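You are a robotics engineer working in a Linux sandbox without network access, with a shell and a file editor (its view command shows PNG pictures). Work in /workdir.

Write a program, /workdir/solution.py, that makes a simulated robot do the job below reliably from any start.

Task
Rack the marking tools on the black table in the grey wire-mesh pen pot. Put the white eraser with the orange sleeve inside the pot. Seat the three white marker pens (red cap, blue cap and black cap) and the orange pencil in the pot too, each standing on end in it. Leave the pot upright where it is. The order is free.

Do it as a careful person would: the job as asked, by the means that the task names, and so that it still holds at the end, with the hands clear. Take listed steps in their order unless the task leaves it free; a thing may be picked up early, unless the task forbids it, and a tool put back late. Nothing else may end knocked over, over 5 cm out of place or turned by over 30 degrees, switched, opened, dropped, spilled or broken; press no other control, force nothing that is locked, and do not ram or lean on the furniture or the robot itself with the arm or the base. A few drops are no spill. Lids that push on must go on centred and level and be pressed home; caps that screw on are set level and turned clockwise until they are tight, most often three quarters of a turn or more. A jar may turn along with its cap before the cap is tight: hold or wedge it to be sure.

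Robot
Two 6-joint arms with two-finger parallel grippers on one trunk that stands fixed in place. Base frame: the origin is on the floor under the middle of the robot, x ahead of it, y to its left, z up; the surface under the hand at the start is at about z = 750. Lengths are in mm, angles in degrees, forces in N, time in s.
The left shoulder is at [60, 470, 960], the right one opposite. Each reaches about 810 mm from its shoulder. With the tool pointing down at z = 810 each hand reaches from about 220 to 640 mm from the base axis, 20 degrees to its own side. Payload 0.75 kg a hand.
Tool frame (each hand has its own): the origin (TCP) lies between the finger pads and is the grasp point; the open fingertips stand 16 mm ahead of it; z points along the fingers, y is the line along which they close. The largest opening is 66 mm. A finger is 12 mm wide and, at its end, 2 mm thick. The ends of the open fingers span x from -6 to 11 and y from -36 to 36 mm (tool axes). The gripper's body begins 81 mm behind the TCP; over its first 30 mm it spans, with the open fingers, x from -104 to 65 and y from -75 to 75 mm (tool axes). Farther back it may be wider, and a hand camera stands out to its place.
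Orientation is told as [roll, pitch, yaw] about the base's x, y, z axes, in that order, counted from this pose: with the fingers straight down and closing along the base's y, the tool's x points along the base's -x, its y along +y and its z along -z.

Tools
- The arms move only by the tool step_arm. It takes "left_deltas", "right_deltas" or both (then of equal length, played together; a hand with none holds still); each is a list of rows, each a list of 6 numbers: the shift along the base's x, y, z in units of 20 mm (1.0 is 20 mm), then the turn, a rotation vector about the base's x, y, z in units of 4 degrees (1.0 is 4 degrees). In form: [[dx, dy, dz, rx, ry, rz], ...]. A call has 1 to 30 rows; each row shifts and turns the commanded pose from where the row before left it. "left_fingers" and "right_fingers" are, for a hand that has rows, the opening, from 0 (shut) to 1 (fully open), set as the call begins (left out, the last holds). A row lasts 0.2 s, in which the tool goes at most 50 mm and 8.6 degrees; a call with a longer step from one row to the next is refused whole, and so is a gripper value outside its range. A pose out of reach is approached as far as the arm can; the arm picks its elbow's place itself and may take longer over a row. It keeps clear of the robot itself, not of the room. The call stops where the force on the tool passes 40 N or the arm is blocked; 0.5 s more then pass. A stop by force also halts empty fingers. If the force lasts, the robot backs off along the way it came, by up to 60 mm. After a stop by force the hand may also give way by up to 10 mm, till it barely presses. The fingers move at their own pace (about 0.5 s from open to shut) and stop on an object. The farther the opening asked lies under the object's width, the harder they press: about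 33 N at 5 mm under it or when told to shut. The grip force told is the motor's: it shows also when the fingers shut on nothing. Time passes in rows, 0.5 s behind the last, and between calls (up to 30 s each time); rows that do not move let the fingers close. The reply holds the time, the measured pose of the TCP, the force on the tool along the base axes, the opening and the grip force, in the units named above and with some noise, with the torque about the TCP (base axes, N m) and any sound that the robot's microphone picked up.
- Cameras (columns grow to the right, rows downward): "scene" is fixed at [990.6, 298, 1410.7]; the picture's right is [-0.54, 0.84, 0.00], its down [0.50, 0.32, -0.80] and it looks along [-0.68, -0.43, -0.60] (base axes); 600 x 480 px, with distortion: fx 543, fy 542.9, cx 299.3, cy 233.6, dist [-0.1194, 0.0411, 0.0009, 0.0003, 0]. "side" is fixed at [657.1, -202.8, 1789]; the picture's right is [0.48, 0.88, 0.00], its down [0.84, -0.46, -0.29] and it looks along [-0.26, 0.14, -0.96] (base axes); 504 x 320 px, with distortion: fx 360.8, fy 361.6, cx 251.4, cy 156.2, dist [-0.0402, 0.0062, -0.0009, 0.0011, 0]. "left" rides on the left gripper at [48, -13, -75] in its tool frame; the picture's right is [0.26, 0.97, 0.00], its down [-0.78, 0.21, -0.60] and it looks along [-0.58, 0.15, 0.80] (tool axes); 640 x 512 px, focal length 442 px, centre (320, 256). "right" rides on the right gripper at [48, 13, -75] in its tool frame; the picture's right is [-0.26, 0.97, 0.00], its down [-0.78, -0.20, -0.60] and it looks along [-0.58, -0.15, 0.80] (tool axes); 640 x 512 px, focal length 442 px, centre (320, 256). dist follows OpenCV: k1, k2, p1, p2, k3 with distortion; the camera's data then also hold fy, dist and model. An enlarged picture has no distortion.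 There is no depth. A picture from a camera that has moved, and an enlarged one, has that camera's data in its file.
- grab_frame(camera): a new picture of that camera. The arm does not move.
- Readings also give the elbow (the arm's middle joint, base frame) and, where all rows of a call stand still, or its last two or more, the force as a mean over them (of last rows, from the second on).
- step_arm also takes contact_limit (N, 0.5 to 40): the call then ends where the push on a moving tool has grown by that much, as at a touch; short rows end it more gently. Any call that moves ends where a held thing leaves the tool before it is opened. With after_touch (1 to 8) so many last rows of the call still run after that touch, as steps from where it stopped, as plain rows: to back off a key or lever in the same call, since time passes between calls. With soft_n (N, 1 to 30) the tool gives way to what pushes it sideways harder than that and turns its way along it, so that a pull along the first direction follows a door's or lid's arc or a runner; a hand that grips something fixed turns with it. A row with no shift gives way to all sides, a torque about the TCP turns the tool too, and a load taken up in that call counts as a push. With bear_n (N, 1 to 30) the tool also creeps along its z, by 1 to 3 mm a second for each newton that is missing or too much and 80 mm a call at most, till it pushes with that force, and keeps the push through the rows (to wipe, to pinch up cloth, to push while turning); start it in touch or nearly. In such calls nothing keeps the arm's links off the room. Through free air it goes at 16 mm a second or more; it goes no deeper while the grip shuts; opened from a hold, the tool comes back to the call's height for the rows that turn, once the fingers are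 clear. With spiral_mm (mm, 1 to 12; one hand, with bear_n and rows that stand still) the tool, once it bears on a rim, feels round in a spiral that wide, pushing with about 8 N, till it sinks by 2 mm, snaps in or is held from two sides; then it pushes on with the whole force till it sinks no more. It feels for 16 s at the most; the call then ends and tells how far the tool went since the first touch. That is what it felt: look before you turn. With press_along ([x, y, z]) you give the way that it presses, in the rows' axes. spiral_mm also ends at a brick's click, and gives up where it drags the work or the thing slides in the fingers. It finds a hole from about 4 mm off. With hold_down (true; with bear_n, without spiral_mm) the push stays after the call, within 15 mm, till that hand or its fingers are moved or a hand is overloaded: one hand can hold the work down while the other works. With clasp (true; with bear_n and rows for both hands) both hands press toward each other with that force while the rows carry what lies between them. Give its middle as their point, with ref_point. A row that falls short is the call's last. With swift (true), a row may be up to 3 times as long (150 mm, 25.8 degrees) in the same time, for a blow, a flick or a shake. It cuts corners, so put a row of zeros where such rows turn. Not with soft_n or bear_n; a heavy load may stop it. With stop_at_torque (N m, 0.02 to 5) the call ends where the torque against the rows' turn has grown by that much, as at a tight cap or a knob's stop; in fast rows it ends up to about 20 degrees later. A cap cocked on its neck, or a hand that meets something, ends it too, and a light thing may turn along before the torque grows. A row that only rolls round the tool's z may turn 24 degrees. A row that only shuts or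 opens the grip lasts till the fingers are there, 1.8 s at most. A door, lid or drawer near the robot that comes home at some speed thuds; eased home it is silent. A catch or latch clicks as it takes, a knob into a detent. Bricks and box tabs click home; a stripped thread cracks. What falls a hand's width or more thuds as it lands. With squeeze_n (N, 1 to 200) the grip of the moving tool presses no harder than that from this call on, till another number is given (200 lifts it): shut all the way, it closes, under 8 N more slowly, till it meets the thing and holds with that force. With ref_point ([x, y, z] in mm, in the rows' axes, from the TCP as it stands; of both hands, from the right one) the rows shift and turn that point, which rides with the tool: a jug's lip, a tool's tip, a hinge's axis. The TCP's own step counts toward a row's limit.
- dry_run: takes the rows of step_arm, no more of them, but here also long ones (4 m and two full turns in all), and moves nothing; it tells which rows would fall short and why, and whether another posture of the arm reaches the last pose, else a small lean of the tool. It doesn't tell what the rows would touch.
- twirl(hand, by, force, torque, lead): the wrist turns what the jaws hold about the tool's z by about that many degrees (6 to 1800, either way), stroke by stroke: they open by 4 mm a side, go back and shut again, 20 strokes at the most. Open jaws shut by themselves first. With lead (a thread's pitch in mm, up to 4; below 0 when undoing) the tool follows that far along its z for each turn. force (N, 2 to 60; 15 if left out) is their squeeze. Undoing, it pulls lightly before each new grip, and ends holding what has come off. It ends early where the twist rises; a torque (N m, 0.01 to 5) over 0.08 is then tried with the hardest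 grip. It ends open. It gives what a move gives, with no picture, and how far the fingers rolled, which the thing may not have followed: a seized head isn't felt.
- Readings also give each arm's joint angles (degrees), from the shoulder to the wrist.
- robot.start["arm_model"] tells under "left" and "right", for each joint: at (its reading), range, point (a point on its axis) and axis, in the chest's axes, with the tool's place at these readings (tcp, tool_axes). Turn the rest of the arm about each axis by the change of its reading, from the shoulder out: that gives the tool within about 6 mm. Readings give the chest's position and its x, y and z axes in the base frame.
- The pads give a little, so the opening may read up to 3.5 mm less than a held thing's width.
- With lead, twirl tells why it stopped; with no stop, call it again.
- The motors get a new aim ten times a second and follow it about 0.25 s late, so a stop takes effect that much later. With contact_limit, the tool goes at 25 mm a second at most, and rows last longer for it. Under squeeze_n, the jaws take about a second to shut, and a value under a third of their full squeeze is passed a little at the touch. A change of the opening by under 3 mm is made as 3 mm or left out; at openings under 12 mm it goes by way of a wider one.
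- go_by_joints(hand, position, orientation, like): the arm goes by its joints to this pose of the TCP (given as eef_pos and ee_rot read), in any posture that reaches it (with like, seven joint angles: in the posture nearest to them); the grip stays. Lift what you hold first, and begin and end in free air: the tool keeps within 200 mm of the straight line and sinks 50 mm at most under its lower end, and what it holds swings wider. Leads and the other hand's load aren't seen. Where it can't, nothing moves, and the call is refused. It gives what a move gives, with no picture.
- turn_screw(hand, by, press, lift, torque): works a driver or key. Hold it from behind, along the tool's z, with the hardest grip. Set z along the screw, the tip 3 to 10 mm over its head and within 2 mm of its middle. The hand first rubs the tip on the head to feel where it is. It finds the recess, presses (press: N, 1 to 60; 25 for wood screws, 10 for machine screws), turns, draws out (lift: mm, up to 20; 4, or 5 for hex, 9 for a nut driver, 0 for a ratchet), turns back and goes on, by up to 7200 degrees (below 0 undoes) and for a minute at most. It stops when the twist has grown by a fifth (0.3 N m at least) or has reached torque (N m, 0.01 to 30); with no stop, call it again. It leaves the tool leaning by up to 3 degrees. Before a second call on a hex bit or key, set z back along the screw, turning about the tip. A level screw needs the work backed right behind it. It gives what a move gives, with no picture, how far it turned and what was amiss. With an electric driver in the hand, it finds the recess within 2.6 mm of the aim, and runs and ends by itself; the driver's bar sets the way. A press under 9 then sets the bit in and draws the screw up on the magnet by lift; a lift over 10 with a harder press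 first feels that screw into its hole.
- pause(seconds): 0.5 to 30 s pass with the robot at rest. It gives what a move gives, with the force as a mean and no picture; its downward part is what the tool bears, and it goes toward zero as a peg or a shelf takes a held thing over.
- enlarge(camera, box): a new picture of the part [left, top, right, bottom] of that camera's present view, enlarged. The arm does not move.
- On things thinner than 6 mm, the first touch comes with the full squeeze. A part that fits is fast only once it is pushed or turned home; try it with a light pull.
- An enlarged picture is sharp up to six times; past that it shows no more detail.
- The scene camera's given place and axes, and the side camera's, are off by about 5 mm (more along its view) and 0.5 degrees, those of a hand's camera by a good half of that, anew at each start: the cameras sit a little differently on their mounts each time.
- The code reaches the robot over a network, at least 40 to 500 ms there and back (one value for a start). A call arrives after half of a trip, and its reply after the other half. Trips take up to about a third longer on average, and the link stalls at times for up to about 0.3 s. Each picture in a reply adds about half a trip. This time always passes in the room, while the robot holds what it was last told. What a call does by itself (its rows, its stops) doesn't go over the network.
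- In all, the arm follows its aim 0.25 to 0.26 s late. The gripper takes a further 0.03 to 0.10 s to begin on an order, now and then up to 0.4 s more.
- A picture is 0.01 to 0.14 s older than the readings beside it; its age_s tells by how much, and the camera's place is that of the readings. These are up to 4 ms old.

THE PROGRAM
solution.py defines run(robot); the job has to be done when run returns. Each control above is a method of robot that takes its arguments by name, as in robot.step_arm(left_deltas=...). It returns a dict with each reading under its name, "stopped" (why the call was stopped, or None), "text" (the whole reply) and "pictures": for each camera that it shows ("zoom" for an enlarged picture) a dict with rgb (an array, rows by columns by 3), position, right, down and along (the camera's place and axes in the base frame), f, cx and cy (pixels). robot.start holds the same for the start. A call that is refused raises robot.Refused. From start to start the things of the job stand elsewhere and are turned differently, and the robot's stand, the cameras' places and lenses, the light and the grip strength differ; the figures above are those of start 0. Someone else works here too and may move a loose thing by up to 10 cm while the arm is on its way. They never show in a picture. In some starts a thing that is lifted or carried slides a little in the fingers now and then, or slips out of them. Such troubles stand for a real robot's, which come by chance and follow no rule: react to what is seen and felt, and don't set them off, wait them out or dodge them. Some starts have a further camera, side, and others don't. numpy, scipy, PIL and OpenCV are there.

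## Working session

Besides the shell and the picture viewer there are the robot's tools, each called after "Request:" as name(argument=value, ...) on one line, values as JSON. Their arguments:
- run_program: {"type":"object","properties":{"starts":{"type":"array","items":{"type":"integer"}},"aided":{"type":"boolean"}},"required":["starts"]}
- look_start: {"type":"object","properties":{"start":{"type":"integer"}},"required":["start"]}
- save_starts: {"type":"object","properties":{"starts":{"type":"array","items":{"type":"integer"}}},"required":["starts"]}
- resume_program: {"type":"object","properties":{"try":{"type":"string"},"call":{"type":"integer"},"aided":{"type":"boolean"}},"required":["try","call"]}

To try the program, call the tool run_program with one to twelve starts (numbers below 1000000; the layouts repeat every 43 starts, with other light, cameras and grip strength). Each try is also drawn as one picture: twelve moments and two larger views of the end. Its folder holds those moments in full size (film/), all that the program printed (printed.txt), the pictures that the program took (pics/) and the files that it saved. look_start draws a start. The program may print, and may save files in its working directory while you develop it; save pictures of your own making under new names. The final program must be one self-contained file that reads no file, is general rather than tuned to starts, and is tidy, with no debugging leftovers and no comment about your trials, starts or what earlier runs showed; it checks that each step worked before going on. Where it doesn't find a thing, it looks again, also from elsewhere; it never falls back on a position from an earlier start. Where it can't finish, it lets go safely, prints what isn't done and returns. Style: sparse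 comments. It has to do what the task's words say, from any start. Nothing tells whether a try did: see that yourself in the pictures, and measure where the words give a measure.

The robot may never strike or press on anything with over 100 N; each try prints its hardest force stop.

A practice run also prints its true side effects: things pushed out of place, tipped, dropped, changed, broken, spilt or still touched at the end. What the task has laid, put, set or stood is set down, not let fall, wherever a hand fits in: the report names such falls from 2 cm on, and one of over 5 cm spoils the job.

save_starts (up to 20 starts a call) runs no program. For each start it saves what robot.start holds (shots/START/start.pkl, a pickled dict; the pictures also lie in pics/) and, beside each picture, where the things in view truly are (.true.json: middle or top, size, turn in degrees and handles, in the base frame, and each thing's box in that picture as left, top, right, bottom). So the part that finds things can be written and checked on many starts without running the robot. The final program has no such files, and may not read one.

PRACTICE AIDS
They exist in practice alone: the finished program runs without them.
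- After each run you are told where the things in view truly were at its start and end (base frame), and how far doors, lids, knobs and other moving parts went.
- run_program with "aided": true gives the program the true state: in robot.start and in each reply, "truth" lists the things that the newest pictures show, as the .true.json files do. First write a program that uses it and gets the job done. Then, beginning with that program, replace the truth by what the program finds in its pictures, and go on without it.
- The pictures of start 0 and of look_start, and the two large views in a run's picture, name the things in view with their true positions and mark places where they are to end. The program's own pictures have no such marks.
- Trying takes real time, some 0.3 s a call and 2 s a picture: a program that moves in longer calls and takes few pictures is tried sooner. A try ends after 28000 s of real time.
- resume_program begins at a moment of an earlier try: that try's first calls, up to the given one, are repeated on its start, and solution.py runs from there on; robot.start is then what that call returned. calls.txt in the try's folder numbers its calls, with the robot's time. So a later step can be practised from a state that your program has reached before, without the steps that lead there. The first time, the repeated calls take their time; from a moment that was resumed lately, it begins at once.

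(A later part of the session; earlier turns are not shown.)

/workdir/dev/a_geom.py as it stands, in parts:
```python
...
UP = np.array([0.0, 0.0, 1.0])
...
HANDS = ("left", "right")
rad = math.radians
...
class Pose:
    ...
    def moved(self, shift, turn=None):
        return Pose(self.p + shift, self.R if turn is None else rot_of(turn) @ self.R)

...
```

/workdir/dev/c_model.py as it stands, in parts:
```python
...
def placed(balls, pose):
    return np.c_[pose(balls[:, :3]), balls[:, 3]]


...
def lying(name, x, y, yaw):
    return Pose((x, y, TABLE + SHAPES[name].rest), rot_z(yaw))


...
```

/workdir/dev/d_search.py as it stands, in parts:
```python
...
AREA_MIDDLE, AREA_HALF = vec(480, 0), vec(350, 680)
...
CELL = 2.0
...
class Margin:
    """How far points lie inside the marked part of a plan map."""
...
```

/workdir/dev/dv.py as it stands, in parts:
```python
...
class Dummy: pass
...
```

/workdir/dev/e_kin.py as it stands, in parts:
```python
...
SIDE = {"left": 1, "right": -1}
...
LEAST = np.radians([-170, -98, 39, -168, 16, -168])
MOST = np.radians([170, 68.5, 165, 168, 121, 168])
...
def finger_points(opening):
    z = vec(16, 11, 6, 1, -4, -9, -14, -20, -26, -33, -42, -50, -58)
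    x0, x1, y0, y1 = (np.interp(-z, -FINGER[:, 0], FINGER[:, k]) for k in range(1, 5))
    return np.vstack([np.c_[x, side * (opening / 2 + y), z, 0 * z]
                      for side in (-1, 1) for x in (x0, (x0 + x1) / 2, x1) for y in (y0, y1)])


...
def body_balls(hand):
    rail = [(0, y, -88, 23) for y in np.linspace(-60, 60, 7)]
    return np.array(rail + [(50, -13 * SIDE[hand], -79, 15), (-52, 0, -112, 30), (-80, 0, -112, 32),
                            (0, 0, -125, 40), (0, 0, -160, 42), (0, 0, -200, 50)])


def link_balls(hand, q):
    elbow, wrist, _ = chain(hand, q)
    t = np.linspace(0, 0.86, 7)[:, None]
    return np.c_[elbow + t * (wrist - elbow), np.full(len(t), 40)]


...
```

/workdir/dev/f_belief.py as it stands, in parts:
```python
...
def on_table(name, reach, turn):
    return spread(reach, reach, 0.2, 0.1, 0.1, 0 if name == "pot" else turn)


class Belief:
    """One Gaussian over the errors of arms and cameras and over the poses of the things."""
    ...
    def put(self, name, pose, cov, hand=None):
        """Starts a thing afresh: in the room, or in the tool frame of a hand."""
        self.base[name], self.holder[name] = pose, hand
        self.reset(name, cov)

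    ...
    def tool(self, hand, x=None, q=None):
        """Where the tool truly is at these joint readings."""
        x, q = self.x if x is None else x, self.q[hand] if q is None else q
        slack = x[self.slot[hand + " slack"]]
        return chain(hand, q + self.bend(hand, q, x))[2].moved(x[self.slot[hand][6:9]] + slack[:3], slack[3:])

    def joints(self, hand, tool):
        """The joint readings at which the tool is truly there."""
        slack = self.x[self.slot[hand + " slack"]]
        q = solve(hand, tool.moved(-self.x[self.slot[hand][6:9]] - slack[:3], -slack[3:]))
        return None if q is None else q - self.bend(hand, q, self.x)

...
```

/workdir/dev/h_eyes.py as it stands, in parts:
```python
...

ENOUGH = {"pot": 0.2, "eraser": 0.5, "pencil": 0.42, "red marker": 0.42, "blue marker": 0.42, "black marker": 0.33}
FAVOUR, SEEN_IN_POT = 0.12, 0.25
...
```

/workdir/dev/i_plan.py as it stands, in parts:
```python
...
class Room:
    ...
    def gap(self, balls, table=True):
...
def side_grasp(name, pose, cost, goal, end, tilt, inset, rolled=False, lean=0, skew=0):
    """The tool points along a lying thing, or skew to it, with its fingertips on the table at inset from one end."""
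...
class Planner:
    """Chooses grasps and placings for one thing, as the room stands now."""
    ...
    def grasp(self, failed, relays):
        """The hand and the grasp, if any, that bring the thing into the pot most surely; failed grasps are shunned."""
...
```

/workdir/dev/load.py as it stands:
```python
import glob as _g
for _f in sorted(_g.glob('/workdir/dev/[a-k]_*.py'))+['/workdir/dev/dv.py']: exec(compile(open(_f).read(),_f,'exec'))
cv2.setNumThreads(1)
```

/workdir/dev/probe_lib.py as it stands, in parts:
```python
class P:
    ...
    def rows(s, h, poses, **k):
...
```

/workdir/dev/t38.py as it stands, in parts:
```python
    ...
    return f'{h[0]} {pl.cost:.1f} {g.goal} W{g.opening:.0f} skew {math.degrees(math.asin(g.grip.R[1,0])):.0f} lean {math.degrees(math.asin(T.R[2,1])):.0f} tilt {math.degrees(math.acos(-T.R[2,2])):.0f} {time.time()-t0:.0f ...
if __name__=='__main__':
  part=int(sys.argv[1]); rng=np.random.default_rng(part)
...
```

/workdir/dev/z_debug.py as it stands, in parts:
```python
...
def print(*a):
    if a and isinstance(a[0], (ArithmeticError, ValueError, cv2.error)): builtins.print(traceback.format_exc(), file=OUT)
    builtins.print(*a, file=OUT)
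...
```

View /workdir/runs/038_start34/film.png

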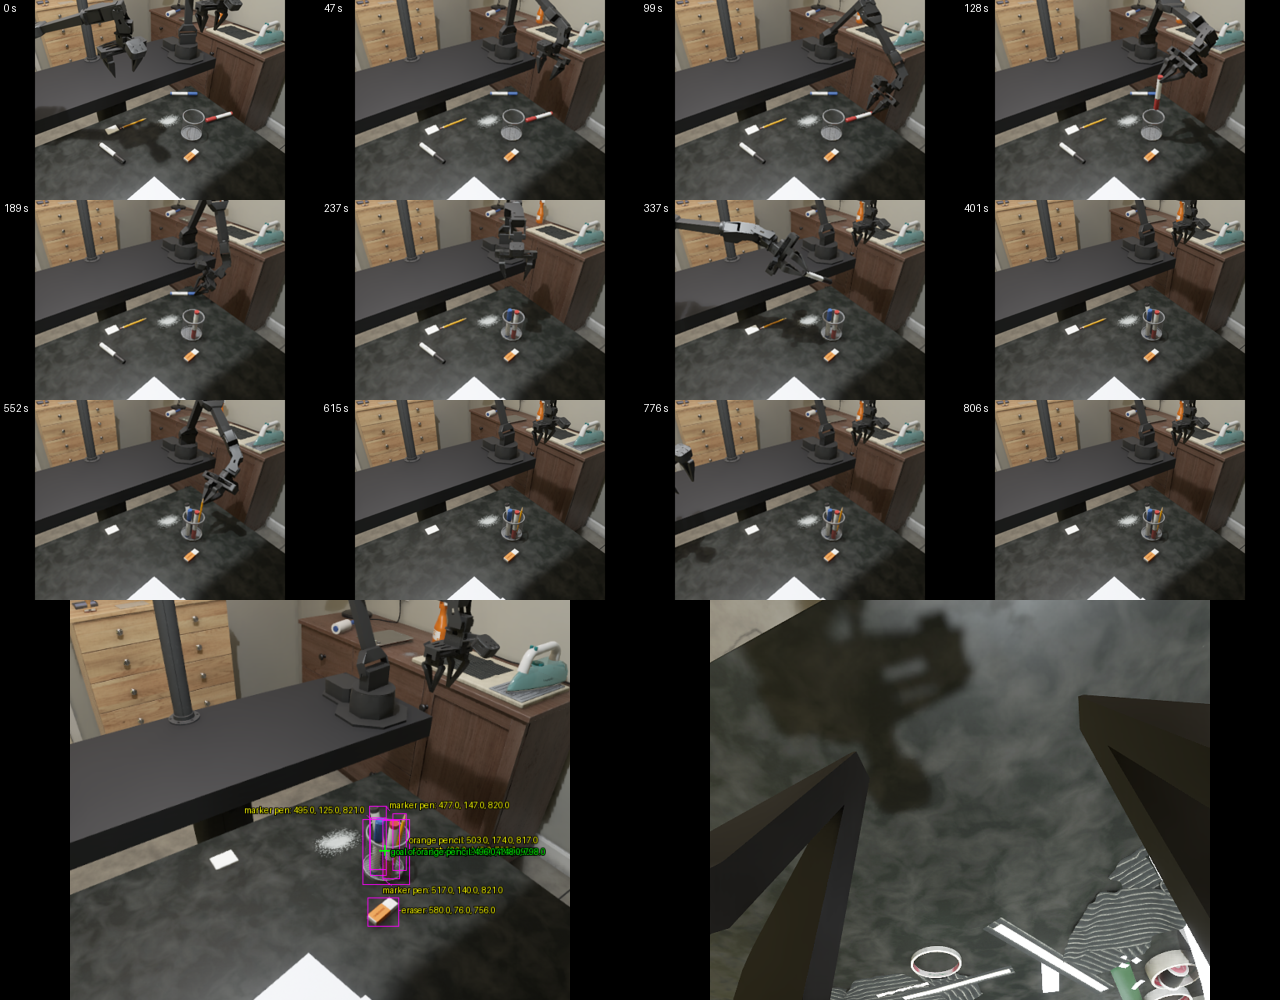

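```bash
cd /workdir/dev && cat i_plan.py
```

```text
# ---------------------------------------------------------------- planning

STAND_FRONT, STAND_TOP = 178, 845
AZIMUTHS = np.radians(np.arange(-165, 181, 15))
SAFE_LOW, SAFE_HIGH = vec(305, -400), vec(590, 300)

# Tilts, leans and skews of the tool on a lying thing.
USUAL_ANGLES = (0, 12, 24, 36, 47), (0, 8), (0, 20)
ALL_ANGLES = (0, 8, 16, 24, 32, 40, 45, 49, 52), (0, 6, 12, 16), (0, 10, 20, 30, 38)


class Room:
    """What the hands have to keep clear of."""

    def __init__(self, belief, skip=(), bumps=()):
        self.pot = belief.pose("pot").p if "pot" in belief.base else None
        self.balls = np.vstack([*belief.balls(skip).values(), *bumps, NO_BALL])

    def gap(self, balls, table=True):
        (x, y, z), r = balls[:, :3].T, balls[:, 3]
        gaps = [np.maximum(x - STAND_FRONT, z - STAND_TOP),
                np.maximum(np.hypot(x - 60, np.abs(y) - 470) - 100, z - 1000),
                (cdist(balls[:, :3], self.balls[:, :3]) - self.balls[:, 3]).min(1)]
        if table:
            gaps.append(z - TABLE)
        if self.pot is not None:
            gaps.append(wall_gap(x - self.pot[0], y - self.pot[1], z))
        return float((np.min(gaps, 0) - r).min())

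    def veiled(self, eye, points):
        """The share of these points on the table that the eye sees only through the pot."""
        if self.pot is None or not len(points):
            return 0.0
        t = np.linspace(0, POT.height / (eye[2] - TABLE), 12)[:, None, None]
        return (norm((points + t * (eye - points) - self.pot)[..., :2], axis=2) < POT.radius + 5).any(0).mean()

    def arm_gap(self, hand, q, tool, carried=None):
        balls = [finger_balls(FULL_OPENING), body_balls(hand)] + ([] if carried is None else [carried])
        return self.gap(np.vstack([placed(np.vstack(balls), tool), link_balls(hand, q)]))


def wall_gap(x, y, z):
    across = np.hypot(x, y) - (POT.radius + POT.inner) / 2
    return np.hypot(across, np.maximum(z - TABLE - POT.height + 1.7, 0)) - 1.8


def route(belief, hand, goal, room, carried=None):
    """How far the shoulder has to rise on the way to a posture."""
    start, ts = belief.q[hand], np.linspace(0, 1, 25)
    best = (-math.inf, 0)
    for lift in np.radians([0, 5, 10, 16, 24, 34, 46]):
        path = [between(start, goal, lift, t) for t in ts]
        gaps = np.array([room.arm_gap(hand, q, belief.tool(hand, q=q), carried) for q in path])
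        wanted = np.minimum(35, np.minimum(gaps[0] - 4 + 150 * ts, gaps[-1] - 4 + 150 * (1 - ts)))
        best = max(best, (min((gaps - wanted).min(), 0), -lift))
        if best[0] >= 0:
            break
    return -best[1]


def viewpoint(belief, hand, target, azimuth, tilt, distance, rolled=False, watched=()):
    """The posture nearest to the wished one from which the hand's camera sees a target past the fingers."""
    best, room = (math.inf, None), Room(belief)
    for turn in np.radians([0, 20, -20, 45, -45, 75, -75, 110, -110, 150, -150]):
        for more in np.radians([0, 15, -20, 30, 45]):
            for farther in (0, 50, 110, 190):
                R = pointing(azimuth + turn, tilt + more) @ rot_z(math.pi * rolled)
                ray = vec(48, 0, -75) + (distance + farther) * vec(-0.4, 0, 0.92)
                tool = Pose(target - R @ ray, R)
                q = belief.joints(hand, tool)
                cost = abs(turn) + 1.5 * abs(more) + farther / 120 + awkwardness(q)
                cost += 4 * room.veiled(tool(vec(48, 0, -75)), watched)
                if cost < best[0] and room.arm_gap(hand, q, tool) > 45:
                    best = (cost, q)
    return best[1]


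def grip_width(name, grip):
    return 2 * float(SHAPES[name].half @ np.abs(grip.R[1]))


def squared(grip):
    """The grip as the closing fingers leave it: centred and flat against the pads."""
    k = 1 + np.argmax(np.abs(grip.R[1, 1:]))
    turn = turn_between(grip.R[:, k] * np.sign(grip.R[1, k]), vec(0, 1, 0))
    turned = Pose(PINCH, rot_of(turn)) @ grip.moved(-PINCH)
    return Pose(turned.p * (1, 0, 1), turned.R)


def foot_of(name, grip):
    """The free end of a held thing and the direction from it to the fingers, in the tool frame."""
    back = grip.R[:, 0] * -math.copysign(1, grip.p @ grip.R[:, 0])
    return grip.p - back * SHAPES[name].length / 2, back


def slant_of(name, grip):
    back = foot_of(name, grip)[1]
    return math.atan2(back[0], -back[2])


class Grasp:
    """The pose of a thing in the tool frame as the fingers reach it, and where it is to go next."""

    def __init__(self, name, grip, cost, goal, opening=None):
        self.name, self.grip, self.cost, self.goal = name, grip, cost, goal
        self.width = grip_width(name, squared(grip))
        self.opening = opening or self.width + 16

    def tool(self, pose):
        return pose @ self.grip.inv()


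def side_grasp(name, pose, cost, goal, end, tilt, inset, rolled=False, lean=0, skew=0):
    """The tool points along a lying thing, or skew to it, with its fingertips on the table at inset from one end."""
    along = -end * unit(pose.R[:, 0] * (1, 1, 0))
    across, ahead, sine = np.cross(UP, along), bearing(heading(along) + rad(skew)), math.sin(rad(skew))
    width, height = 2 * SHAPES[name].half @ np.abs(across @ pose.R), 2 * (pose.p[2] - TABLE)
    rear = height * (1 if name == "eraser" else 0.75) * math.tan(rad(tilt + (20 if rolled else 13)))
    front = 11 * math.cos(rad(tilt))
    opening = (width + 16 - max(abs(skew) / 7, abs(lean) / 3) + (rear + front) * abs(sine)) / math.cos(rad(skew))
    rise = (opening + width) / 2 * math.sin(rad(abs(lean))) / (0.45 * height)
    leaning = rot_of(ahead * rad(lean))
    R = leaning @ pointing(heading(ahead), rad(tilt)) @ rot_z(math.pi * rolled)
    spot = pose.p - along * (SHAPES[name].length / 2 - inset) + across * sine * (rear - front) / 2
    tool = Pose(spot - R @ vec(-3 if rolled else 8, 0, 16), R)
    tool = tool.moved(leaning[:, 2] * (TABLE - placed(finger_points(opening), tool)[:, 2].min()) / leaning[2, 2])
    holds = rise < (1.5 if name == "eraser" else 1) and opening <= FULL_OPENING
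    cost += 1.5 * rise ** 3 + (skew / 30) ** 2 if holds else math.inf
    return Grasp(name, tool.inv() @ pose, cost, goal, opening)


def top_grips(name, pose, tilts):
    """Grips from above on a thing that stands, across the eraser's thin side; each with its tilt and cost."""
    foot, top = ends(name, pose)
    inset = 9 if name == "eraser" else 22 if name == "pencil" and pose.R[2, 0] > 0 else 14
    upright = rot_of(turn_between(UP, top - foot))
    for turn, tilt, rolled in itertools.product(range(0, 360, 180 if name == "eraser" else 45), tilts, (0, 1)):
        R = upright @ pointing(heading(pose.R[:, 1]) + rad(turn), rad(tilt)) @ rot_z(math.pi * rolled)
        tool = Pose(top - inset * unit(top - foot) - R @ vec(2.5, 0, 16), R)
        yield tool.inv() @ pose, tilt, 0.3 * rolled + 6 * abs(R[2, 1])


def onward_grasps(name, pose):
    """Grasps by one end, from which a thing goes into the pot or, if it is the lying eraser, onto its end."""
    if on_end(pose):
        return [Grasp(name, grip, cost, "pot") for grip, _, cost in top_grips(name, pose, (16, 8, 23, 0, 31, 40))]
    if name == "eraser":
        return [side_grasp(name, pose, abs(tilt - 42) / 30, "stand", end, tilt, 9)
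                for end in (1, -1) for tilt in (42, 48, 35)]
    return [side_grasp(name, pose, abs(tilt - 40) / 60, "pot", end, tilt, 22 if name == "pencil" and end > 0 else 13)
            for end in (1, -1) for tilt in (40, 47, 32, 24)]


def relay_grasps(name, pose, tilts, leans, skews):
    """Grasps that serve only to lay a thing down in a handier place."""
    if on_end(pose):
        return [Grasp(name, grip, cost + tilt / 60, "stand" if name == "eraser" else "lay")
                for grip, tilt, cost in top_grips(name, pose, tilts)]
    middle = SHAPES[name].length / 2
    leans, skews = ({sign * angle for angle in angles for sign in (1, -1)} for angles in (leans, skews))
    ways = itertools.product((1, -1), tilts, (middle, 0.3 * middle + 2), (False, True), leans, skews)
    return [side_grasp(name, pose, 0.3 * rolled + 0.4 * (inset < middle) + abs(tilt - 12) / 80, "lay",
                       end, tilt, inset, rolled, lean, skew)
            for end, tilt, inset, rolled, lean, skew in ways if abs(skew) < 2 * inset]


class Placing:
    """Where a held thing is set down, along which line it comes, and how far it keeps aside at the rim."""

    def __init__(self, cost=math.inf, pose=None, way=UP, goal="pot", aside=0 * UP):
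        self.cost, self.pose, self.way, self.goal, self.aside = cost, pose, way, goal, aside

    def tool(self, grip, height=0.0):
        return (self.pose @ grip.inv()).moved(self.way * height / self.way[2] + self.aside * (height > 60))


def line_gaps(room, feet, leans, radius):
    """The room about pens that stand at these places from the pot's middle, with these slopes."""
    near = room.balls[norm(room.balls[:, :2] - room.pot[:2], axis=1) < 70] - (*room.pot[:2], FLOOR, 0)
    gap = POT.bore - radius - np.maximum(norm(feet, axis=1), norm(feet + leans * (POT.height - POT.floor), axis=1))
    feet, ways = np.c_[feet, 0 * gap], unit(np.c_[leans + 0 * feet, 0 * gap + 1])
    for ball in near:
        gap = np.minimum(gap, norm(np.cross(ball[:3] - feet, ways), axis=1) - ball[3] - radius)
    return gap


def free_lines(name, room, later):
    """Feet on the pot's floor and directions along which a pen goes in, with their costs."""
    r, depth = SHAPES[name].radius, POT.height - POT.floor
    spots = grid(32.5, 2.5)
    upright = line_gaps(room, spots, 0, r)
    spots = spots[(upright > min(upright.max() - 2, -6)) & (norm(spots, axis=1) < POT.bore - r)]
    leans = np.array([(0, 0)] + [math.tan(rad(lean)) * bearing(rad(a))[:2]
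                                 for lean in (4, 8, 12, 16) for a in range(0, 360, 30)])
    cost = np.zeros(len(spots))
    if later:
        others = grid(25, 5)
        others = others[norm(others, axis=1) < 26]
        kept = np.minimum(line_gaps(room, others, 0, 9), (cdist(spots, others) - 18) / 3)
        if later > 1:
            kept = np.minimum(np.minimum(kept[:, :, None], kept[:, None]), (cdist(others, others) - 18) / 3).max(2)
        cost = 0.2 * np.maximum(5.5 - kept.max(1), 0) ** 2
    feet, cost, leans = np.repeat(spots, len(leans), 0), np.repeat(cost, len(leans)), np.tile(leans, (len(spots), 1))
    gap, steep, top = line_gaps(room, feet, leans, r), norm(leans, axis=1), feet + leans * depth
    ahead = (top * unit(leans)).sum(1)
    topple = np.sqrt(np.maximum(ahead ** 2 + (POT.bore - r) ** 2 - (top ** 2).sum(1), 0)) - ahead
    if name == "pencil":
        cost += np.where(steep > 0.1, 0.06 * topple + 1 - ahead / (norm(top, axis=1) + 1), 3)
    else:
        cost += np.where(steep > 0.1, 1 + 0.06 * topple, 8 * steep)
    cost += 0.25 * np.maximum(5.5 - gap, 0) ** 2
    if later:
        shoulder = min(SHOULDER.values(), key=lambda s: norm(s - room.pot))
        cost += 0.04 * (25 - feet @ unit(unit((room.pot - shoulder)[:2]) + (0.5, 0)))
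    order = np.argsort(cost)
    kinds = np.c_[np.round(feet / 7.5), np.round(top / 12)][order]
    order = order[np.sort(np.unique(kinds, axis=0, return_index=True)[1])][:120]
    return [(cost[k] - cost.min(), vec(*(feet[k] + room.pot[:2]), FLOOR), unit(np.r_[leans[k], 1]))
            for k in order if gap[k] > min(gap.max() - 2, 0.5)]


class Planner:
    """Chooses grasps and placings for one thing, as the room stands now."""

    def __init__(self, eyes, name, bumps, wary):
        self.belief, self.name, self.room = eyes.belief, name, Room(eyes.belief, [name], bumps)
        self.bare, self.clear, self.known = eyes.bare, eyes.clear, {}
        self.cameras = [view.told.p for view in eyes.fixed.values()]
        self.wish_to_see = 6 if wary else 1.5 if name == "pencil" else 0.5
        later = sum("marker" in other and other not in eyes.racked and other != name for other in TOOLS)
        self.lines = None if name == "eraser" else free_lines(name, self.room, later)

    def hand_cost(self, hand, tool, opening, way=UP, rises=(0, 25, 60)):
        """Awkwardness and closeness to other things, in a pose and on the way down to it."""
        tools = [tool.moved(rise * way) for rise in rises]
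        joints, cost = [], 0.0
        for raised in tools:
            joints.append(self.belief.joints(hand, raised))
            cost += awkwardness(joints[-1]) * 1.4 / len(rises)
            if cost == math.inf:
                return cost
        fingers = finger_points(opening)
        roomy = 6 if norm((tool.p - self.room.pot)[:2]) < 50 else 12
        for raised, q in zip(tools, joints):
            tips = self.room.gap(placed(fingers, raised), table=False)
            if tips <= 1.5:
                return math.inf
            body = self.room.gap(np.vstack([placed(body_balls(hand), raised), link_balls(hand, q)]))
            if body < 6:
                return math.inf
            cost += max(0, 1 - tips / roomy) + max(0, 1 - body / 20)
        low = placed(fingers, tool)
        low = low[low[:, 2] < TABLE + 9]
        return cost + (3 * max(0, 1 - self.clear(low).min() / 8) if len(low) else 0)

    def eraser_into_pot(self, hand, grip):
        """The eraser stays upright while the fingers take it as far down as they fit."""
        opening = grip_width("eraser", grip) + 5
        foot, back = foot_of("eraser", grip)
        R = pointing(0, slant_of("eraser", grip)) @ rot_z(math.pi)
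        R = rot_of(turn_between(R @ back, UP)) @ R
        points = placed(np.vstack([finger_points(opening), placed(Eraser.balls, grip)]), Pose(-R @ foot, R))
        options = {}
        for x, y in grid(24, 1.5)[np.abs(grid(24, 1.5)[:, 1]) < 5]:
            for drop in range(0, 43, 3):
                across, z = np.hypot(points[:, 0] + x, points[:, 1] + y), points[:, 2] + FLOOR + drop
                outside = (across > POT.inner) & (z < TABLE + POT.height)
                gap = (np.where(outside, -9, wall_gap(across, 0, z)) - points[:, 3]).min()
                if gap > 1.6:
                    cost = drop / 4 + 0.25 * max(4 - gap, 0) ** 2 + (20 - abs(x)) / 25
                    options.setdefault((x // 8, drop // 9), []).append((cost, x, y, drop))
        best = Placing()
        for cost, x, y, drop in sorted(map(min, options.values())):
            slope = np.clip(R[0, 2] / R[2, 2], (-17 - x) / POT.height, (17 - x) / POT.height)
            for azimuth in AZIMUTHS if best.pose is None else ():
                tool = Pose(self.room.pot * (1, 1, 0), rot_z(azimuth)) @ Pose(vec(x, y, FLOOR + drop) - R @ foot, R)
                way = unit(slope * bearing(azimuth) + UP)
                total = cost + self.hand_cost(hand, tool, opening, way, (0, 15, 135))
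                swept = np.vstack([placed(Eraser.balls, (tool @ grip).moved(rise * way)) for rise in (0, 60)])
                if total < best.cost and depths(swept, self.room.balls).max() < -1:
                    best = Placing(total, tool @ grip, way)
        return best

    def obscurity(self, hand, tool, grip):
        """How badly the fixed cameras would show a held pen swinging in the fingers."""
        q, (foot, back) = self.belief.joints(hand, tool), foot_of(self.name, grip)
        if q is None:
            return 1.0
        points = tool(foot + np.linspace(0, 70, 6)[:, None] * back)
        arm = arm_balls(hand, q, tool, grip_width(self.name, grip))
        shown = max(np.mean(~behind(eye, points, arm)) * abs(unit(eye - points[0]) @ tool.R[:, 1])
                    for eye in self.cameras)
        return max(1 - shown / 0.35, 0)

    def pen_into_pot(self, hand, grip):
        foot, back = foot_of(self.name, grip)
        turns = []
        for azimuth in AZIMUTHS:
            R = pointing(azimuth, slant_of(self.name, grip)) @ rot_z(math.pi)
            tools = [Pose(self.room.pot + 60 * UP + x * bearing(azimuth) - R @ foot, R) for x in (0, -25)]
            if min(awkwardness(self.belief.joints(hand, tool)) for tool in tools) < 3:
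                turns.append((self.wish_to_see * self.obscurity(hand, tools[0].moved(90 * UP), grip), R))
        least = min((unseen for unseen, _ in turns), default=0)
        options = [(cost + drop / 6 + unseen - least, R, spot + way * drop, way)
                   for unseen, R in turns for cost, spot, way in self.lines for drop in (0, 7, 14)]
        best = Placing()
        for cost, R, spot, way in sorted(options, key=lambda entry: entry[0]):
            if cost > best.cost - 0.1:
                break
            R = rot_of(turn_between(R @ back, way)) @ R
            tool = Pose(spot - R @ foot, R)
            cost += self.hand_cost(hand, tool, grip_width(self.name, grip) + 8, way, (0, 25, 150))
            if cost < best.cost:
                shifts, radius = grid(8, 1), SHAPES[self.name].radius
                gaps = line_gaps(self.room, (spot - self.room.pot)[:2] + shifts, way[:2] / way[2], radius)
                aside = shifts[np.argmax(np.minimum(gaps, 11) - 0.1 * norm(shifts, axis=1))]
                best = Placing(cost, tool @ grip, way, aside=np.r_[aside, 0])
        return best

    def onto_table(self, hand, grip, goal):
        """A bare spot from which the thing is easily taken further, lying or standing."""
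        name, slant = self.name, slant_of(self.name, grip)
        if goal == "stand":
            R = pointing(0, slant) @ rot_z(math.pi)
        else:
            R = pointing(0, -slant % math.pi - math.pi / 2)
        rest = resting(name, Pose(R=R @ grip.R))
        if name != "eraser":
            rest = Pose(rest.p, rot_of(turn_between(R @ grip.R[:, 0], rest.R[:, 0])) @ R @ grip.R)
        opening = grip_width(name, grip) + 10
        rest = rest.moved(UP * max(0, TABLE - 1 - placed(finger_points(opening), rest @ grip.inv())[:, 2].min()))
        spots = grid(420, 30) + (450, 0)
        spots = spots[((spots > SAFE_LOW) & (spots < SAFE_HIGH)).all(1)]
        options, here = [], self.belief.pose(name).p
        for azimuth in AZIMUTHS:
            balls = placed(SHAPES[name].balls, Pose(R=rot_z(azimuth) @ rest.R))[:, :2] + spots[:, None]
            others = cdist(balls.reshape(-1, 2), self.room.balls[:, :2]).min(1).reshape(len(spots), -1) - 9
            margin = np.min([self.bare(balls), others, norm(balls - self.room.pot[:2], axis=2) - POT.radius - 15,
                             np.minimum(balls - SAFE_LOW, SAFE_HIGH - balls).min(2) + 40], (0, 2)) - SHAPES[name].radius
            cost = 2.5 * np.maximum(1 - margin / 45, 0) + norm(spots - here[:2], axis=1) / 400
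            options += [(c, azimuth, *spot) for c, spot in zip(cost[margin > 14], spots[margin > 14])]
        best, nexts = Placing(), onward_grasps(name, resting(name, rest))
        least = min(grasp.cost + self.onward_cost(taker, grasp, True) for taker in HANDS for grasp in nexts)
        tried = 0
        for cost, azimuth, x, y in sorted(options):
            if cost + least > best.cost - 0.5 - tried / 100 or least == math.inf:
                break
            pose = Pose((x, y, 0), rot_z(azimuth)) @ rest
            cost += self.hand_cost(hand, pose @ grip.inv(), opening)
            if cost < best.cost:
                tried += 1
                cost += self.best_grasp(resting(name, pose), nexts, best.cost - cost, rough=True)[0]
                if cost < best.cost:
                    best = Placing(cost, pose, UP, goal)
        return best

    def placing(self, hand, grip, goal):
        if goal != "pot":
            return self.onto_table(hand, grip, goal)
        return self.eraser_into_pot(hand, grip) if self.name == "eraser" else self.pen_into_pot(hand, grip)

    def onward_cost(self, hand, grasp, rough):
        grip = squared(grasp.grip)
        if grasp.goal != "pot" and rough:
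            distances = {side: norm(self.room.pot - SHOULDER[side]) for side in HANDS}
            return 1 + min((distances[hand] - min(distances.values())) / 25, 2)
        if grasp.goal != "pot":
            return self.placing(hand, grip, grasp.goal).cost
        key = (hand, *np.round(foot_of(self.name, grip)[0]))
            self.known[key] = self.placing(hand, grip, "pot").cost

    def best_grasp(self, pose, grasps, bound=math.inf, rough=False, tries=8):
        options = [(grasp.cost + self.hand_cost(hand, grasp.tool(pose), grasp.opening), hand, grasp)
                   for hand in HANDS for grasp in grasps if grasp.cost < bound]
        best, balls = (math.inf, None, None), SHAPES[self.name].balls
        gap = min(self.room.gap(placed(balls, pose), table=False), 5)
        for cost, hand, grasp in sorted(options, key=lambda entry: entry[0]):
            if cost >= min(best[0], bound) or tries <= 0 and best[1]:
                break
            if self.room.gap(placed(balls, grasp.tool(pose) @ squared(grasp.grip)), table=False) < gap - 3:
                continue
            tries -= 1
            cost += self.onward_cost(hand, grasp, rough)
            if cost < best[0]:
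                best = (cost, hand, grasp)
        return best

    def grasp(self, failed, relays):
        """The hand and the grasp, if any, that bring the thing into the pot most surely; failed grasps are shunned."""
        pose = self.belief.pose(self.name)

        def fresh(grasps):
            for grasp in grasps:
                grasp.cost += 2 * sum(not differs(grasp.tool(pose), other, 20, 29) for other in failed)
            return grasps

        direct = fresh(onward_grasps(self.name, pose))
        cost, hand, grasp = self.best_grasp(pose, direct, tries=2 if direct[0].goal != "pot" else 8)
        detour = 2.5 + 3 * relays
        for tolerable, angles in ((1, USUAL_ANGLES), (5, ALL_ANGLES)):
            if cost > detour + tolerable:
                other = self.best_grasp(pose, fresh(relay_grasps(self.name, pose, *angles)), cost - detour, tries=1)
                if other[0] + detour < cost:
                    cost, hand, grasp = other[0] + detour, *other[1:]
        return hand, grasp
```

```bash
cd /workdir/dev && grep -l "Planner(" t*.py; cat > t82.py <<'EOF'
exec(open('load.py').read())
def world(things,racked=()):
    B=Belief()
    for h in HANDS: B.q[h]=np.radians([8*SIDE[h],-25,128,0,77,0])
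    for n,(x,y,a) in things.items(): B.put(n,lying(n,x,y,rad(a)),on_table(n,1,1))
    E=Dummy(); E.belief=B; E.racked=list(racked); E.fixed={}
    v=Dummy(); v.told=Pose((990,298,1410)); E.fixed={'scene':v}
    pts=np.stack(np.meshgrid(*(c+np.arange(-int(h/CELL),int(h/CELL)+1)*CELL for c,h in zip(AREA_MIDDLE,AREA_HALF))),-1)
    E.bare=Margin((pts[...,0]<620)&(pts[...,0]>200)&(pts[...,1]<480)); E.clear=Margin(np.ones(pts.shape[:2],bool))
    return E
if __name__=='__main__':
    E=world({'pot':(495,148,0),'eraser':(580,76,99),'red marker':(489,313,-102),'blue marker':(269,292,55),'black marker':(411,-161,17),'pencil':(314,-15,87)})
    P=Planner(E,'eraser',[],False); B=E.belief
    t=time.time(); print(P.grasp([],0),time.time()-t)
    pose=B.pose('eraser'); rows=[]
    leans,skews=({s*a for a in A for s in(1,-1)} for A in ((0,6,12,16,20,25),(0,10,20,30,38,45,52)))
    for end,tilt,inset,rolled,lean,skew in itertools.product((1,-1),(-8,0,8,16,24,32,40,45,49,52,56,60,65),(31,11.3),(False,True),leans,skews):
        g=side_grasp('eraser',pose,0,'lay',end,tilt,inset,rolled,lean,skew)
        for h in HANDS:
            T=g.tool(pose); qs=[B.joints(h,T.moved(r*UP)) for r in (0,25,60)]
            if any(q is None for q in qs): continue
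            lim=min(np.degrees(np.minimum(q-LEAST,MOST-q)).min() for q in qs)
            if lim<-12: continue
            tips=P.room.gap(placed(finger_points(g.opening),T),table=False)
            body=P.room.gap(np.vstack([placed(body_balls(h),T),link_balls(h,qs[0])]))
            rows.append((h,end,tilt,inset,rolled,lean,skew,round(g.cost,1),round(g.opening),round(lim,1),round(tips,1),round(body,1),np.degrees(qs[0]).round().tolist()))
    for h in HANDS:
        R=[r for r in rows if r[0]==h]; print(h,len(R))
        for r in sorted([r for r in R if r[7]<9],key=lambda r:-min(r[9]*2,r[11]-6))[:14]: print('  ',*r)
        print('  any:')
        for r in sorted(R,key=lambda r:-min(r[9]*2,r[11]-6))[:6]: print('  ',*r)
EOF
python3 t82.py; python3 - <<'EOF'
import pickle
s=pickle.load(open('/workdir/shots/0/start.pkl','rb'))
for j in s['arm_model']['left']['joints'] if isinstance(s['arm_model']['left'],dict) and 'joints' in s['arm_model']['left'] else [s['arm_model']['left']]: print(j)
EOF
```

```text
t21.py
t37.py
t38.py
t39.py
(None, None) 1.2665815353393555
left 4162
   left 1 24 11.3 False -6 45 3.1 64 11.7 14.0 -1.6 [-34.0, 57.0, 57.0, -9.0, 43.0, 7.0]
   left 1 24 11.3 False -6 38 2.3 56 10.8 6.8 -2.1 [-33.0, 58.0, 55.0, -14.0, 45.0, 17.0]
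   left 1 24 11.3 False 6 45 3.1 64 11.7 20.1 -2.3 [-38.0, 57.0, 57.0, 9.0, 43.0, -6.0]
   left 1 16 11.3 False 12 20 3.3 42 8.4 4.0 -2.6 [-38.0, 60.0, 49.0, 5.0, 51.0, 22.0]
   left 1 16 11.3 False 12 30 4.8 49 5.7 12.0 -2.9 [-39.0, 61.0, 47.0, 10.0, 54.0, 9.0]
   left 1 24 11.3 False 6 38 2.3 56 12.2 11.0 -3.1 [-37.0, 56.0, 58.0, 5.0, 41.0, 4.0]
   left 1 16 11.3 False 6 30 1.5 49 2.2 10.9 -4.4 [-37.0, 63.0, 43.0, 2.0, 57.0, 14.0]
   left 1 24 11.3 False 0 38 1.6 56 11.3 8.6 -4.8 [-35.0, 57.0, 57.0, -5.0, 42.0, 11.0]
   left 1 8 31 True 16 -10 5.0 36 -3.6 5.3 -5.1 [-38.0, 65.0, 38.0, 4.0, 59.0, -128.0]
   left 1 24 11.3 False 0 45 2.2 64 11.5 17.3 -5.2 [-36.0, 57.0, 57.0, -0.0, 42.0, 0.0]
   left 1 24 11.3 False 0 30 1.0 50 10.7 2.0 -5.9 [-34.0, 58.0, 56.0, -10.0, 44.0, 23.0]
   left 1 24 11.3 False 12 30 5.0 50 13.4 3.9 -6.0 [-38.0, 55.0, 61.0, 9.0, 38.0, 10.0]
   left 1 16 11.3 False 0 38 1.6 55 -0.8 16.3 -6.2 [-35.0, 64.0, 41.0, -2.0, 59.0, 9.0]
   left 1 16 11.3 False 6 38 2.2 55 1.0 18.3 -6.3 [-37.0, 63.0, 42.0, 5.0, 58.0, 4.0]
  any:
   left 1 32 31 False 25 52 inf 75 7.6 12.5 11.0 [-47.0, 61.0, 52.0, 42.0, 49.0, -34.0]
   left 1 24 31 False 16 52 inf 74 1.0 18.7 7.6 [-44.0, 64.0, 42.0, 25.0, 56.0, -22.0]
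   left 1 24 31 False 25 45 inf 61 4.3 20.6 7.2 [-46.0, 64.0, 44.0, 34.0, 55.0, -20.0]
   left 1 45 11.3 False 25 -45 inf 69 -0.3 -1.6 6.6 [-22.0, 69.0, 42.0, -54.0, 71.0, 134.0]
   left 1 45 11.3 True 25 -45 inf 75 -0.4 -1.7 8.5 [-21.0, 69.0, 42.0, -54.0, 71.0, -45.0]
   left 1 32 31 False 20 52 inf 77 9.3 12.0 5.0 [-45.0, 59.0, 55.0, 38.0, 44.0, -33.0]
right 628
   right -1 49 11.3 False -6 -38 2.5 65 -5.1 40.8 17.7 [42.0, 73.0, 34.0, 24.0, 26.0, -38.0]
   right -1 56 11.3 False -6 -30 1.8 61 -5.5 53.8 5.2 [39.0, 74.0, 36.0, 55.0, 26.0, -74.0]
   right -1 60 11.3 False -6 -30 1.9 65 -5.6 54.4 -1.7 [38.0, 74.0, 39.0, 69.0, 25.0, -88.0]
   right -1 52 11.3 False -6 -30 1.7 58 -6.9 52.4 12.1 [40.0, 75.0, 32.0, 41.0, 30.0, -61.0]
   right -1 56 11.3 False -12 -20 4.4 50 -8.0 61.4 5.8 [38.0, 77.0, 31.0, 56.0, 34.0, -86.0]
   right -1 52 11.3 True -6 -30 1.9 64 -7.3 53.1 -10.4 [39.0, 76.0, 32.0, 42.0, 30.0, 119.0]
   right -1 60 11.3 False -12 -20 4.9 52 -8.4 62.0 -0.9 [37.0, 77.0, 33.0, 67.0, 33.0, -95.0]
   right -1 60 11.3 False 0 -30 1.0 65 -8.6 56.3 -3.9 [37.0, 77.0, 33.0, 65.0, 30.0, -79.0]
   right -1 56 11.3 False 0 -30 1.0 61 -9.4 56.0 3.3 [38.0, 78.0, 30.0, 53.0, 32.0, -67.0]
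   right -1 60 31 False -6 -30 1.9 65 -10.0 36.0 -1.7 [40.0, 79.0, 30.0, 59.0, 26.0, -76.0]
   right -1 49 11.3 False 0 -38 1.6 65 -11.0 44.7 15.6 [41.0, 76.0, 28.0, 30.0, 32.0, -39.0]
   right -1 45 11.3 False -12 -30 5.8 55 -11.3 45.3 25.0 [42.0, 75.0, 28.0, 20.0, 33.0, -44.0]
   right -1 52 11.3 False -12 -20 4.1 48 -11.3 60.3 12.5 [38.0, 77.0, 28.0, 46.0, 35.0, -75.0]
   right -1 49 11.3 True -6 -30 1.8 61 -11.6 52.5 -2.9 [40.0, 77.0, 27.0, 34.0, 34.0, 127.0]
  any:
   right -1 45 11.3 True -25 -30 inf 54 -0.5 41.2 12.9 [45.0, 69.0, 42.0, 2.0, 18.0, 144.0]
   right -1 45 11.3 False -25 -30 inf 50 -0.6 40.0 24.8 [45.0, 69.0, 42.0, 2.0, 19.0, -35.0]
   right -1 49 11.3 False -20 -38 inf 63 -0.6 32.2 20.8 [46.0, 69.0, 43.0, -3.0, 16.0, -22.0]
   right -1 49 11.3 True -20 -38 inf 70 -0.6 32.0 4.9 [45.0, 69.0, 43.0, -3.0, 16.0, 157.0]
   right -1 49 11.3 False -20 -30 inf 53 -0.9 44.8 19.1 [43.0, 69.0, 42.0, 24.0, 18.0, -54.0]
   right -1 49 11.3 False -25 -20 inf 42 -1.0 56.2 17.1 [42.0, 70.0, 43.0, 43.0, 20.0, -83.0]
{'at': [62.66, 34.92, 0.0, 34.71, 0.16, 111.14, 62.56], 'range': [[-175.0, 175.0], [-104.0, 70.0], [0.0, 0.0], [2.0, 178.0], [-175.0, 175.0], [-105.0, 126.0], [-175.0, 175.0]], 'point': [[60.0, 470.0, -48.1], [60.0, 470.0, 0.0], [60.0, 470.0, 0.0], [161.3, 274.1, 211.9], [247.4, 107.5, 281.5], [290.5, 24.3, 316.3], [289.6, 25.4, 211.6]], 'axis': [[0.0, 0.0, -1.0], [0.8883, 0.4593, 0.0], [0.0, 0.0, 0.0], [0.8883, 0.4593, 0.0], [-0.4306, 0.8327, -0.3482], [0.8887, 0.4584, -0.0026], [0.0084, -0.0107, 0.9999]], 'slides': [False, False, False, False, False, False, False], 'tcp': [288.9, 26.4, 116.6], 'tool_axes': [[-1.0, 0.0019, 0.0077], [0.002, 0.9999, 0.0107], [-0.0076, 0.0107, -0.9999]]}
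```

```bash
cd /workdir/dev && cat t39.py | head -50; cat > t83.py <<'EOF'
__name__='x'
exec(open('t82.py').read())
E=world({'pot':(495,148,0),'eraser':(580,76,99),'red marker':(489,313,-102),'blue marker':(269,292,55),'black marker':(411,-161,17),'pencil':(314,-15,87)})
P=Planner(E,'eraser',[],False); B=E.belief
pose=B.pose('eraser'); rows=[]
leans,skews=({s*a for a in A for s in(1,-1)} for A in ((0,6,12,16),(0,10,20,30,38,45)))
for end,tilt,inset,rolled,lean,skew in itertools.product((1,-1),(0,8,16,20,24,28,32,40,45,49,52,56),(31,42,51,56),(False,True),leans,skews):
    g=side_grasp('eraser',pose,0,'lay',end,tilt,inset,rolled,lean,skew)
    if g.cost>9: continue
    for h in HANDS:
        T=g.tool(pose); qs=[B.joints(h,T.moved(r*UP)) for r in (0,25,60)]
        if any(q is None for q in qs): continue
        lim=min(np.degrees(np.minimum(q-LEAST,MOST-q)).min() for q in qs)
        if lim<-2: continue
        tips=P.room.gap(placed(finger_points(g.opening),T),table=False)
        gaps=[P.room.gap(b[None]) for b in placed(body_balls(h),T)]
        body=min(gaps)
        rows.append((h,end,tilt,inset,rolled,lean,skew,round(g.cost,1),round(g.opening),round(lim,1),round(tips,1),round(body,1),int(np.argmin(gaps)),np.degrees(qs[0]).round().tolist()))
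for inset in (31,42,51,56):
    for r in sorted([r for r in rows if r[3]==inset],key=lambda r:-min(r[9]*3+3,r[11]-6))[:8]: print('  ',*r)
    print()
EOF
python3 t83.py
```

```text
exec(open('t38.py').read().split("if __name__")[0])
s,tr=start_truth(17); r=R(); r.start=s
B=Belief(); A=Arms(r,B); E=Eyes(r,B,A)
for n,P in tr.items(): E.lay(n,P)
v=View(s['pictures']['scene'],'scene'); E.map_table(v)
pl=Planner(E,'eraser',[]); P=B.pose('eraser'); print(P.p,pl.room.pot)
out=[]
for hand in HANDS:
  for end in (1,-1):
    for tilt in (0,12,24,36,45,49,52):
      for inset in (9,13,31):
        for lean in (0,7,-7,13,-13,17,-17):
          for skew in (0,10,-10,20,-20,30,-30,38,-38):
            g=side_grasp('eraser',P,0,'lay',end,tilt,inset,False,lean,skew); T=g.tool(P); q=solve(hand,T)
            if q is None or g.opening>66: continue
            body=pl.room.gap(np.vstack([placed(body_balls(hand),T),link_balls(hand,q)]))
            if body>2 and q[2]>rad(33): out.append((abs(lean)+abs(skew)/5,hand,end,tilt,inset,lean,skew,np.degrees(q).round(),round(body),round(g.opening),round(g.cost,1)))
for o in sorted(out,key=lambda o:o[0])[:40]: print(o[1:])
   left 1 28 31 False 6 30 1.5 51 11.4 17.7 -5.7 10 [-37.0, 57.0, 58.0, -2.0, 36.0, 17.0]
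   left 1 28 31 False 12 30 5.1 51 12.4 19.5 -5.9 7 [-39.0, 56.0, 60.0, 8.0, 34.0, 10.0]
   left 1 28 31 False 0 30 1.0 51 9.9 16.4 -6.5 7 [-35.0, 59.0, 55.0, -12.0, 40.0, 23.0]
   left 1 28 31 False 12 20 3.5 44 12.7 9.9 -6.9 10 [-37.0, 56.0, 61.0, -2.0, 33.0, 29.0]
   left 1 24 31 False 12 20 3.4 43 10.5 13.8 -7.3 7 [-38.0, 58.0, 55.0, 1.0, 40.0, 25.0]
   left 1 28 31 False -6 38 2.3 57 10.1 22.0 -7.3 7 [-34.0, 58.0, 55.0, -15.0, 40.0, 16.0]
   left 1 20 31 False 6 45 3.1 63 -0.8 28.4 -7.6 7 [-39.0, 65.0, 40.0, 8.0, 56.0, -6.0]
   left 1 28 31 False 6 20 0.8 45 10.8 10.1 -7.9 7 [-35.0, 58.0, 57.0, -11.0, 38.0, 35.0]

   left 1 24 42 False 6 45 3.1 64 3.7 30.2 -0.9 7 [-40.0, 63.0, 44.0, 9.0, 49.0, -8.0]
   left 1 16 42 False 16 -10 5.0 36 1.5 7.7 -3.7 0 [-37.0, 64.0, 42.0, -5.0, 52.0, 58.0]
   left 1 28 42 False 6 45 3.1 65 8.7 27.1 -4.7 7 [-40.0, 60.0, 52.0, 11.0, 41.0, -9.0]
   left 1 32 42 False -6 10 0.4 40 0.8 10.2 -5.1 0 [-30.0, 66.0, 40.0, -30.0, 55.0, 52.0]
   left 1 24 42 False 0 45 2.2 64 4.6 31.9 -5.2 7 [-38.0, 63.0, 45.0, 1.0, 48.0, -3.0]
   left 1 20 42 False 12 0 1.9 34 1.8 12.0 -5.5 7 [-36.0, 64.0, 43.0, -7.0, 51.0, 50.0]
   left 1 24 42 False 12 0 1.9 34 7.2 8.2 -6.6 7 [-35.0, 61.0, 48.0, -13.0, 46.0, 55.0]
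   left 1 28 42 False 0 10 0.1 41 2.0 12.8 -7.1 7 [-33.0, 65.0, 42.0, -22.0, 52.0, 48.0]

   left 1 24 51 False 6 45 3.1 64 -1.5 35.3 8.1 7 [-41.0, 66.0, 39.0, 9.0, 52.0, -8.0]
   left 1 28 51 False 6 45 3.1 65 6.8 32.0 4.3 7 [-41.0, 62.0, 48.0, 11.0, 43.0, -10.0]
   left 1 24 51 False 0 45 2.2 64 -0.3 36.4 3.7 7 [-39.0, 65.0, 40.0, 1.0, 50.0, -3.0]
   left 1 24 51 False 6 38 2.3 56 0.6 39.6 0.7 7 [-40.0, 65.0, 41.0, 5.0, 50.0, 2.0]
   left 1 28 51 False 0 45 2.2 65 6.9 33.1 0.1 7 [-39.0, 62.0, 49.0, 2.0, 41.0, -4.0]
   left 1 24 51 False -6 45 3.1 64 0.1 37.8 -0.2 7 [-37.0, 65.0, 41.0, -7.0, 50.0, 1.0]
   left 1 32 51 False 6 45 3.2 66 9.5 29.1 -0.3 10 [-41.0, 59.0, 55.0, 13.0, 35.0, -12.0]
   left 1 28 51 False 6 0 0.3 36 0.1 14.6 -1.3 0 [-34.0, 66.0, 40.0, -21.0, 52.0, 59.0]

   left 1 28 56 False 6 45 3.1 65 5.6 35.0 9.3 7 [-41.0, 63.0, 46.0, 11.0, 44.0, -10.0]
   left 1 28 56 False 0 45 2.2 65 5.8 35.9 5.1 7 [-39.0, 63.0, 47.0, 2.0, 42.0, -4.0]
   left 1 20 56 False 16 -10 5.1 36 -0.1 17.2 3.2 0 [-37.0, 65.0, 41.0, -9.0, 50.0, 61.0]
   left 1 32 56 False 6 45 3.2 66 8.5 32.0 3.2 10 [-41.0, 60.0, 53.0, 13.0, 36.0, -12.0]
   left 1 28 56 False 6 38 2.3 57 6.4 39.3 1.4 7 [-40.0, 62.0, 48.0, 6.0, 42.0, 1.0]
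   left 1 24 56 False 12 30 5.0 50 1.9 45.1 1.2 7 [-41.0, 64.0, 42.0, 9.0, 48.0, 8.0]
   left 1 28 56 False -6 45 3.1 65 6.3 37.0 1.2 7 [-37.0, 62.0, 47.0, -7.0, 42.0, 2.0]
   left 1 24 56 False 12 0 1.9 34 1.6 21.5 0.1 7 [-36.0, 64.0, 42.0, -12.0, 49.0, 53.0]
```

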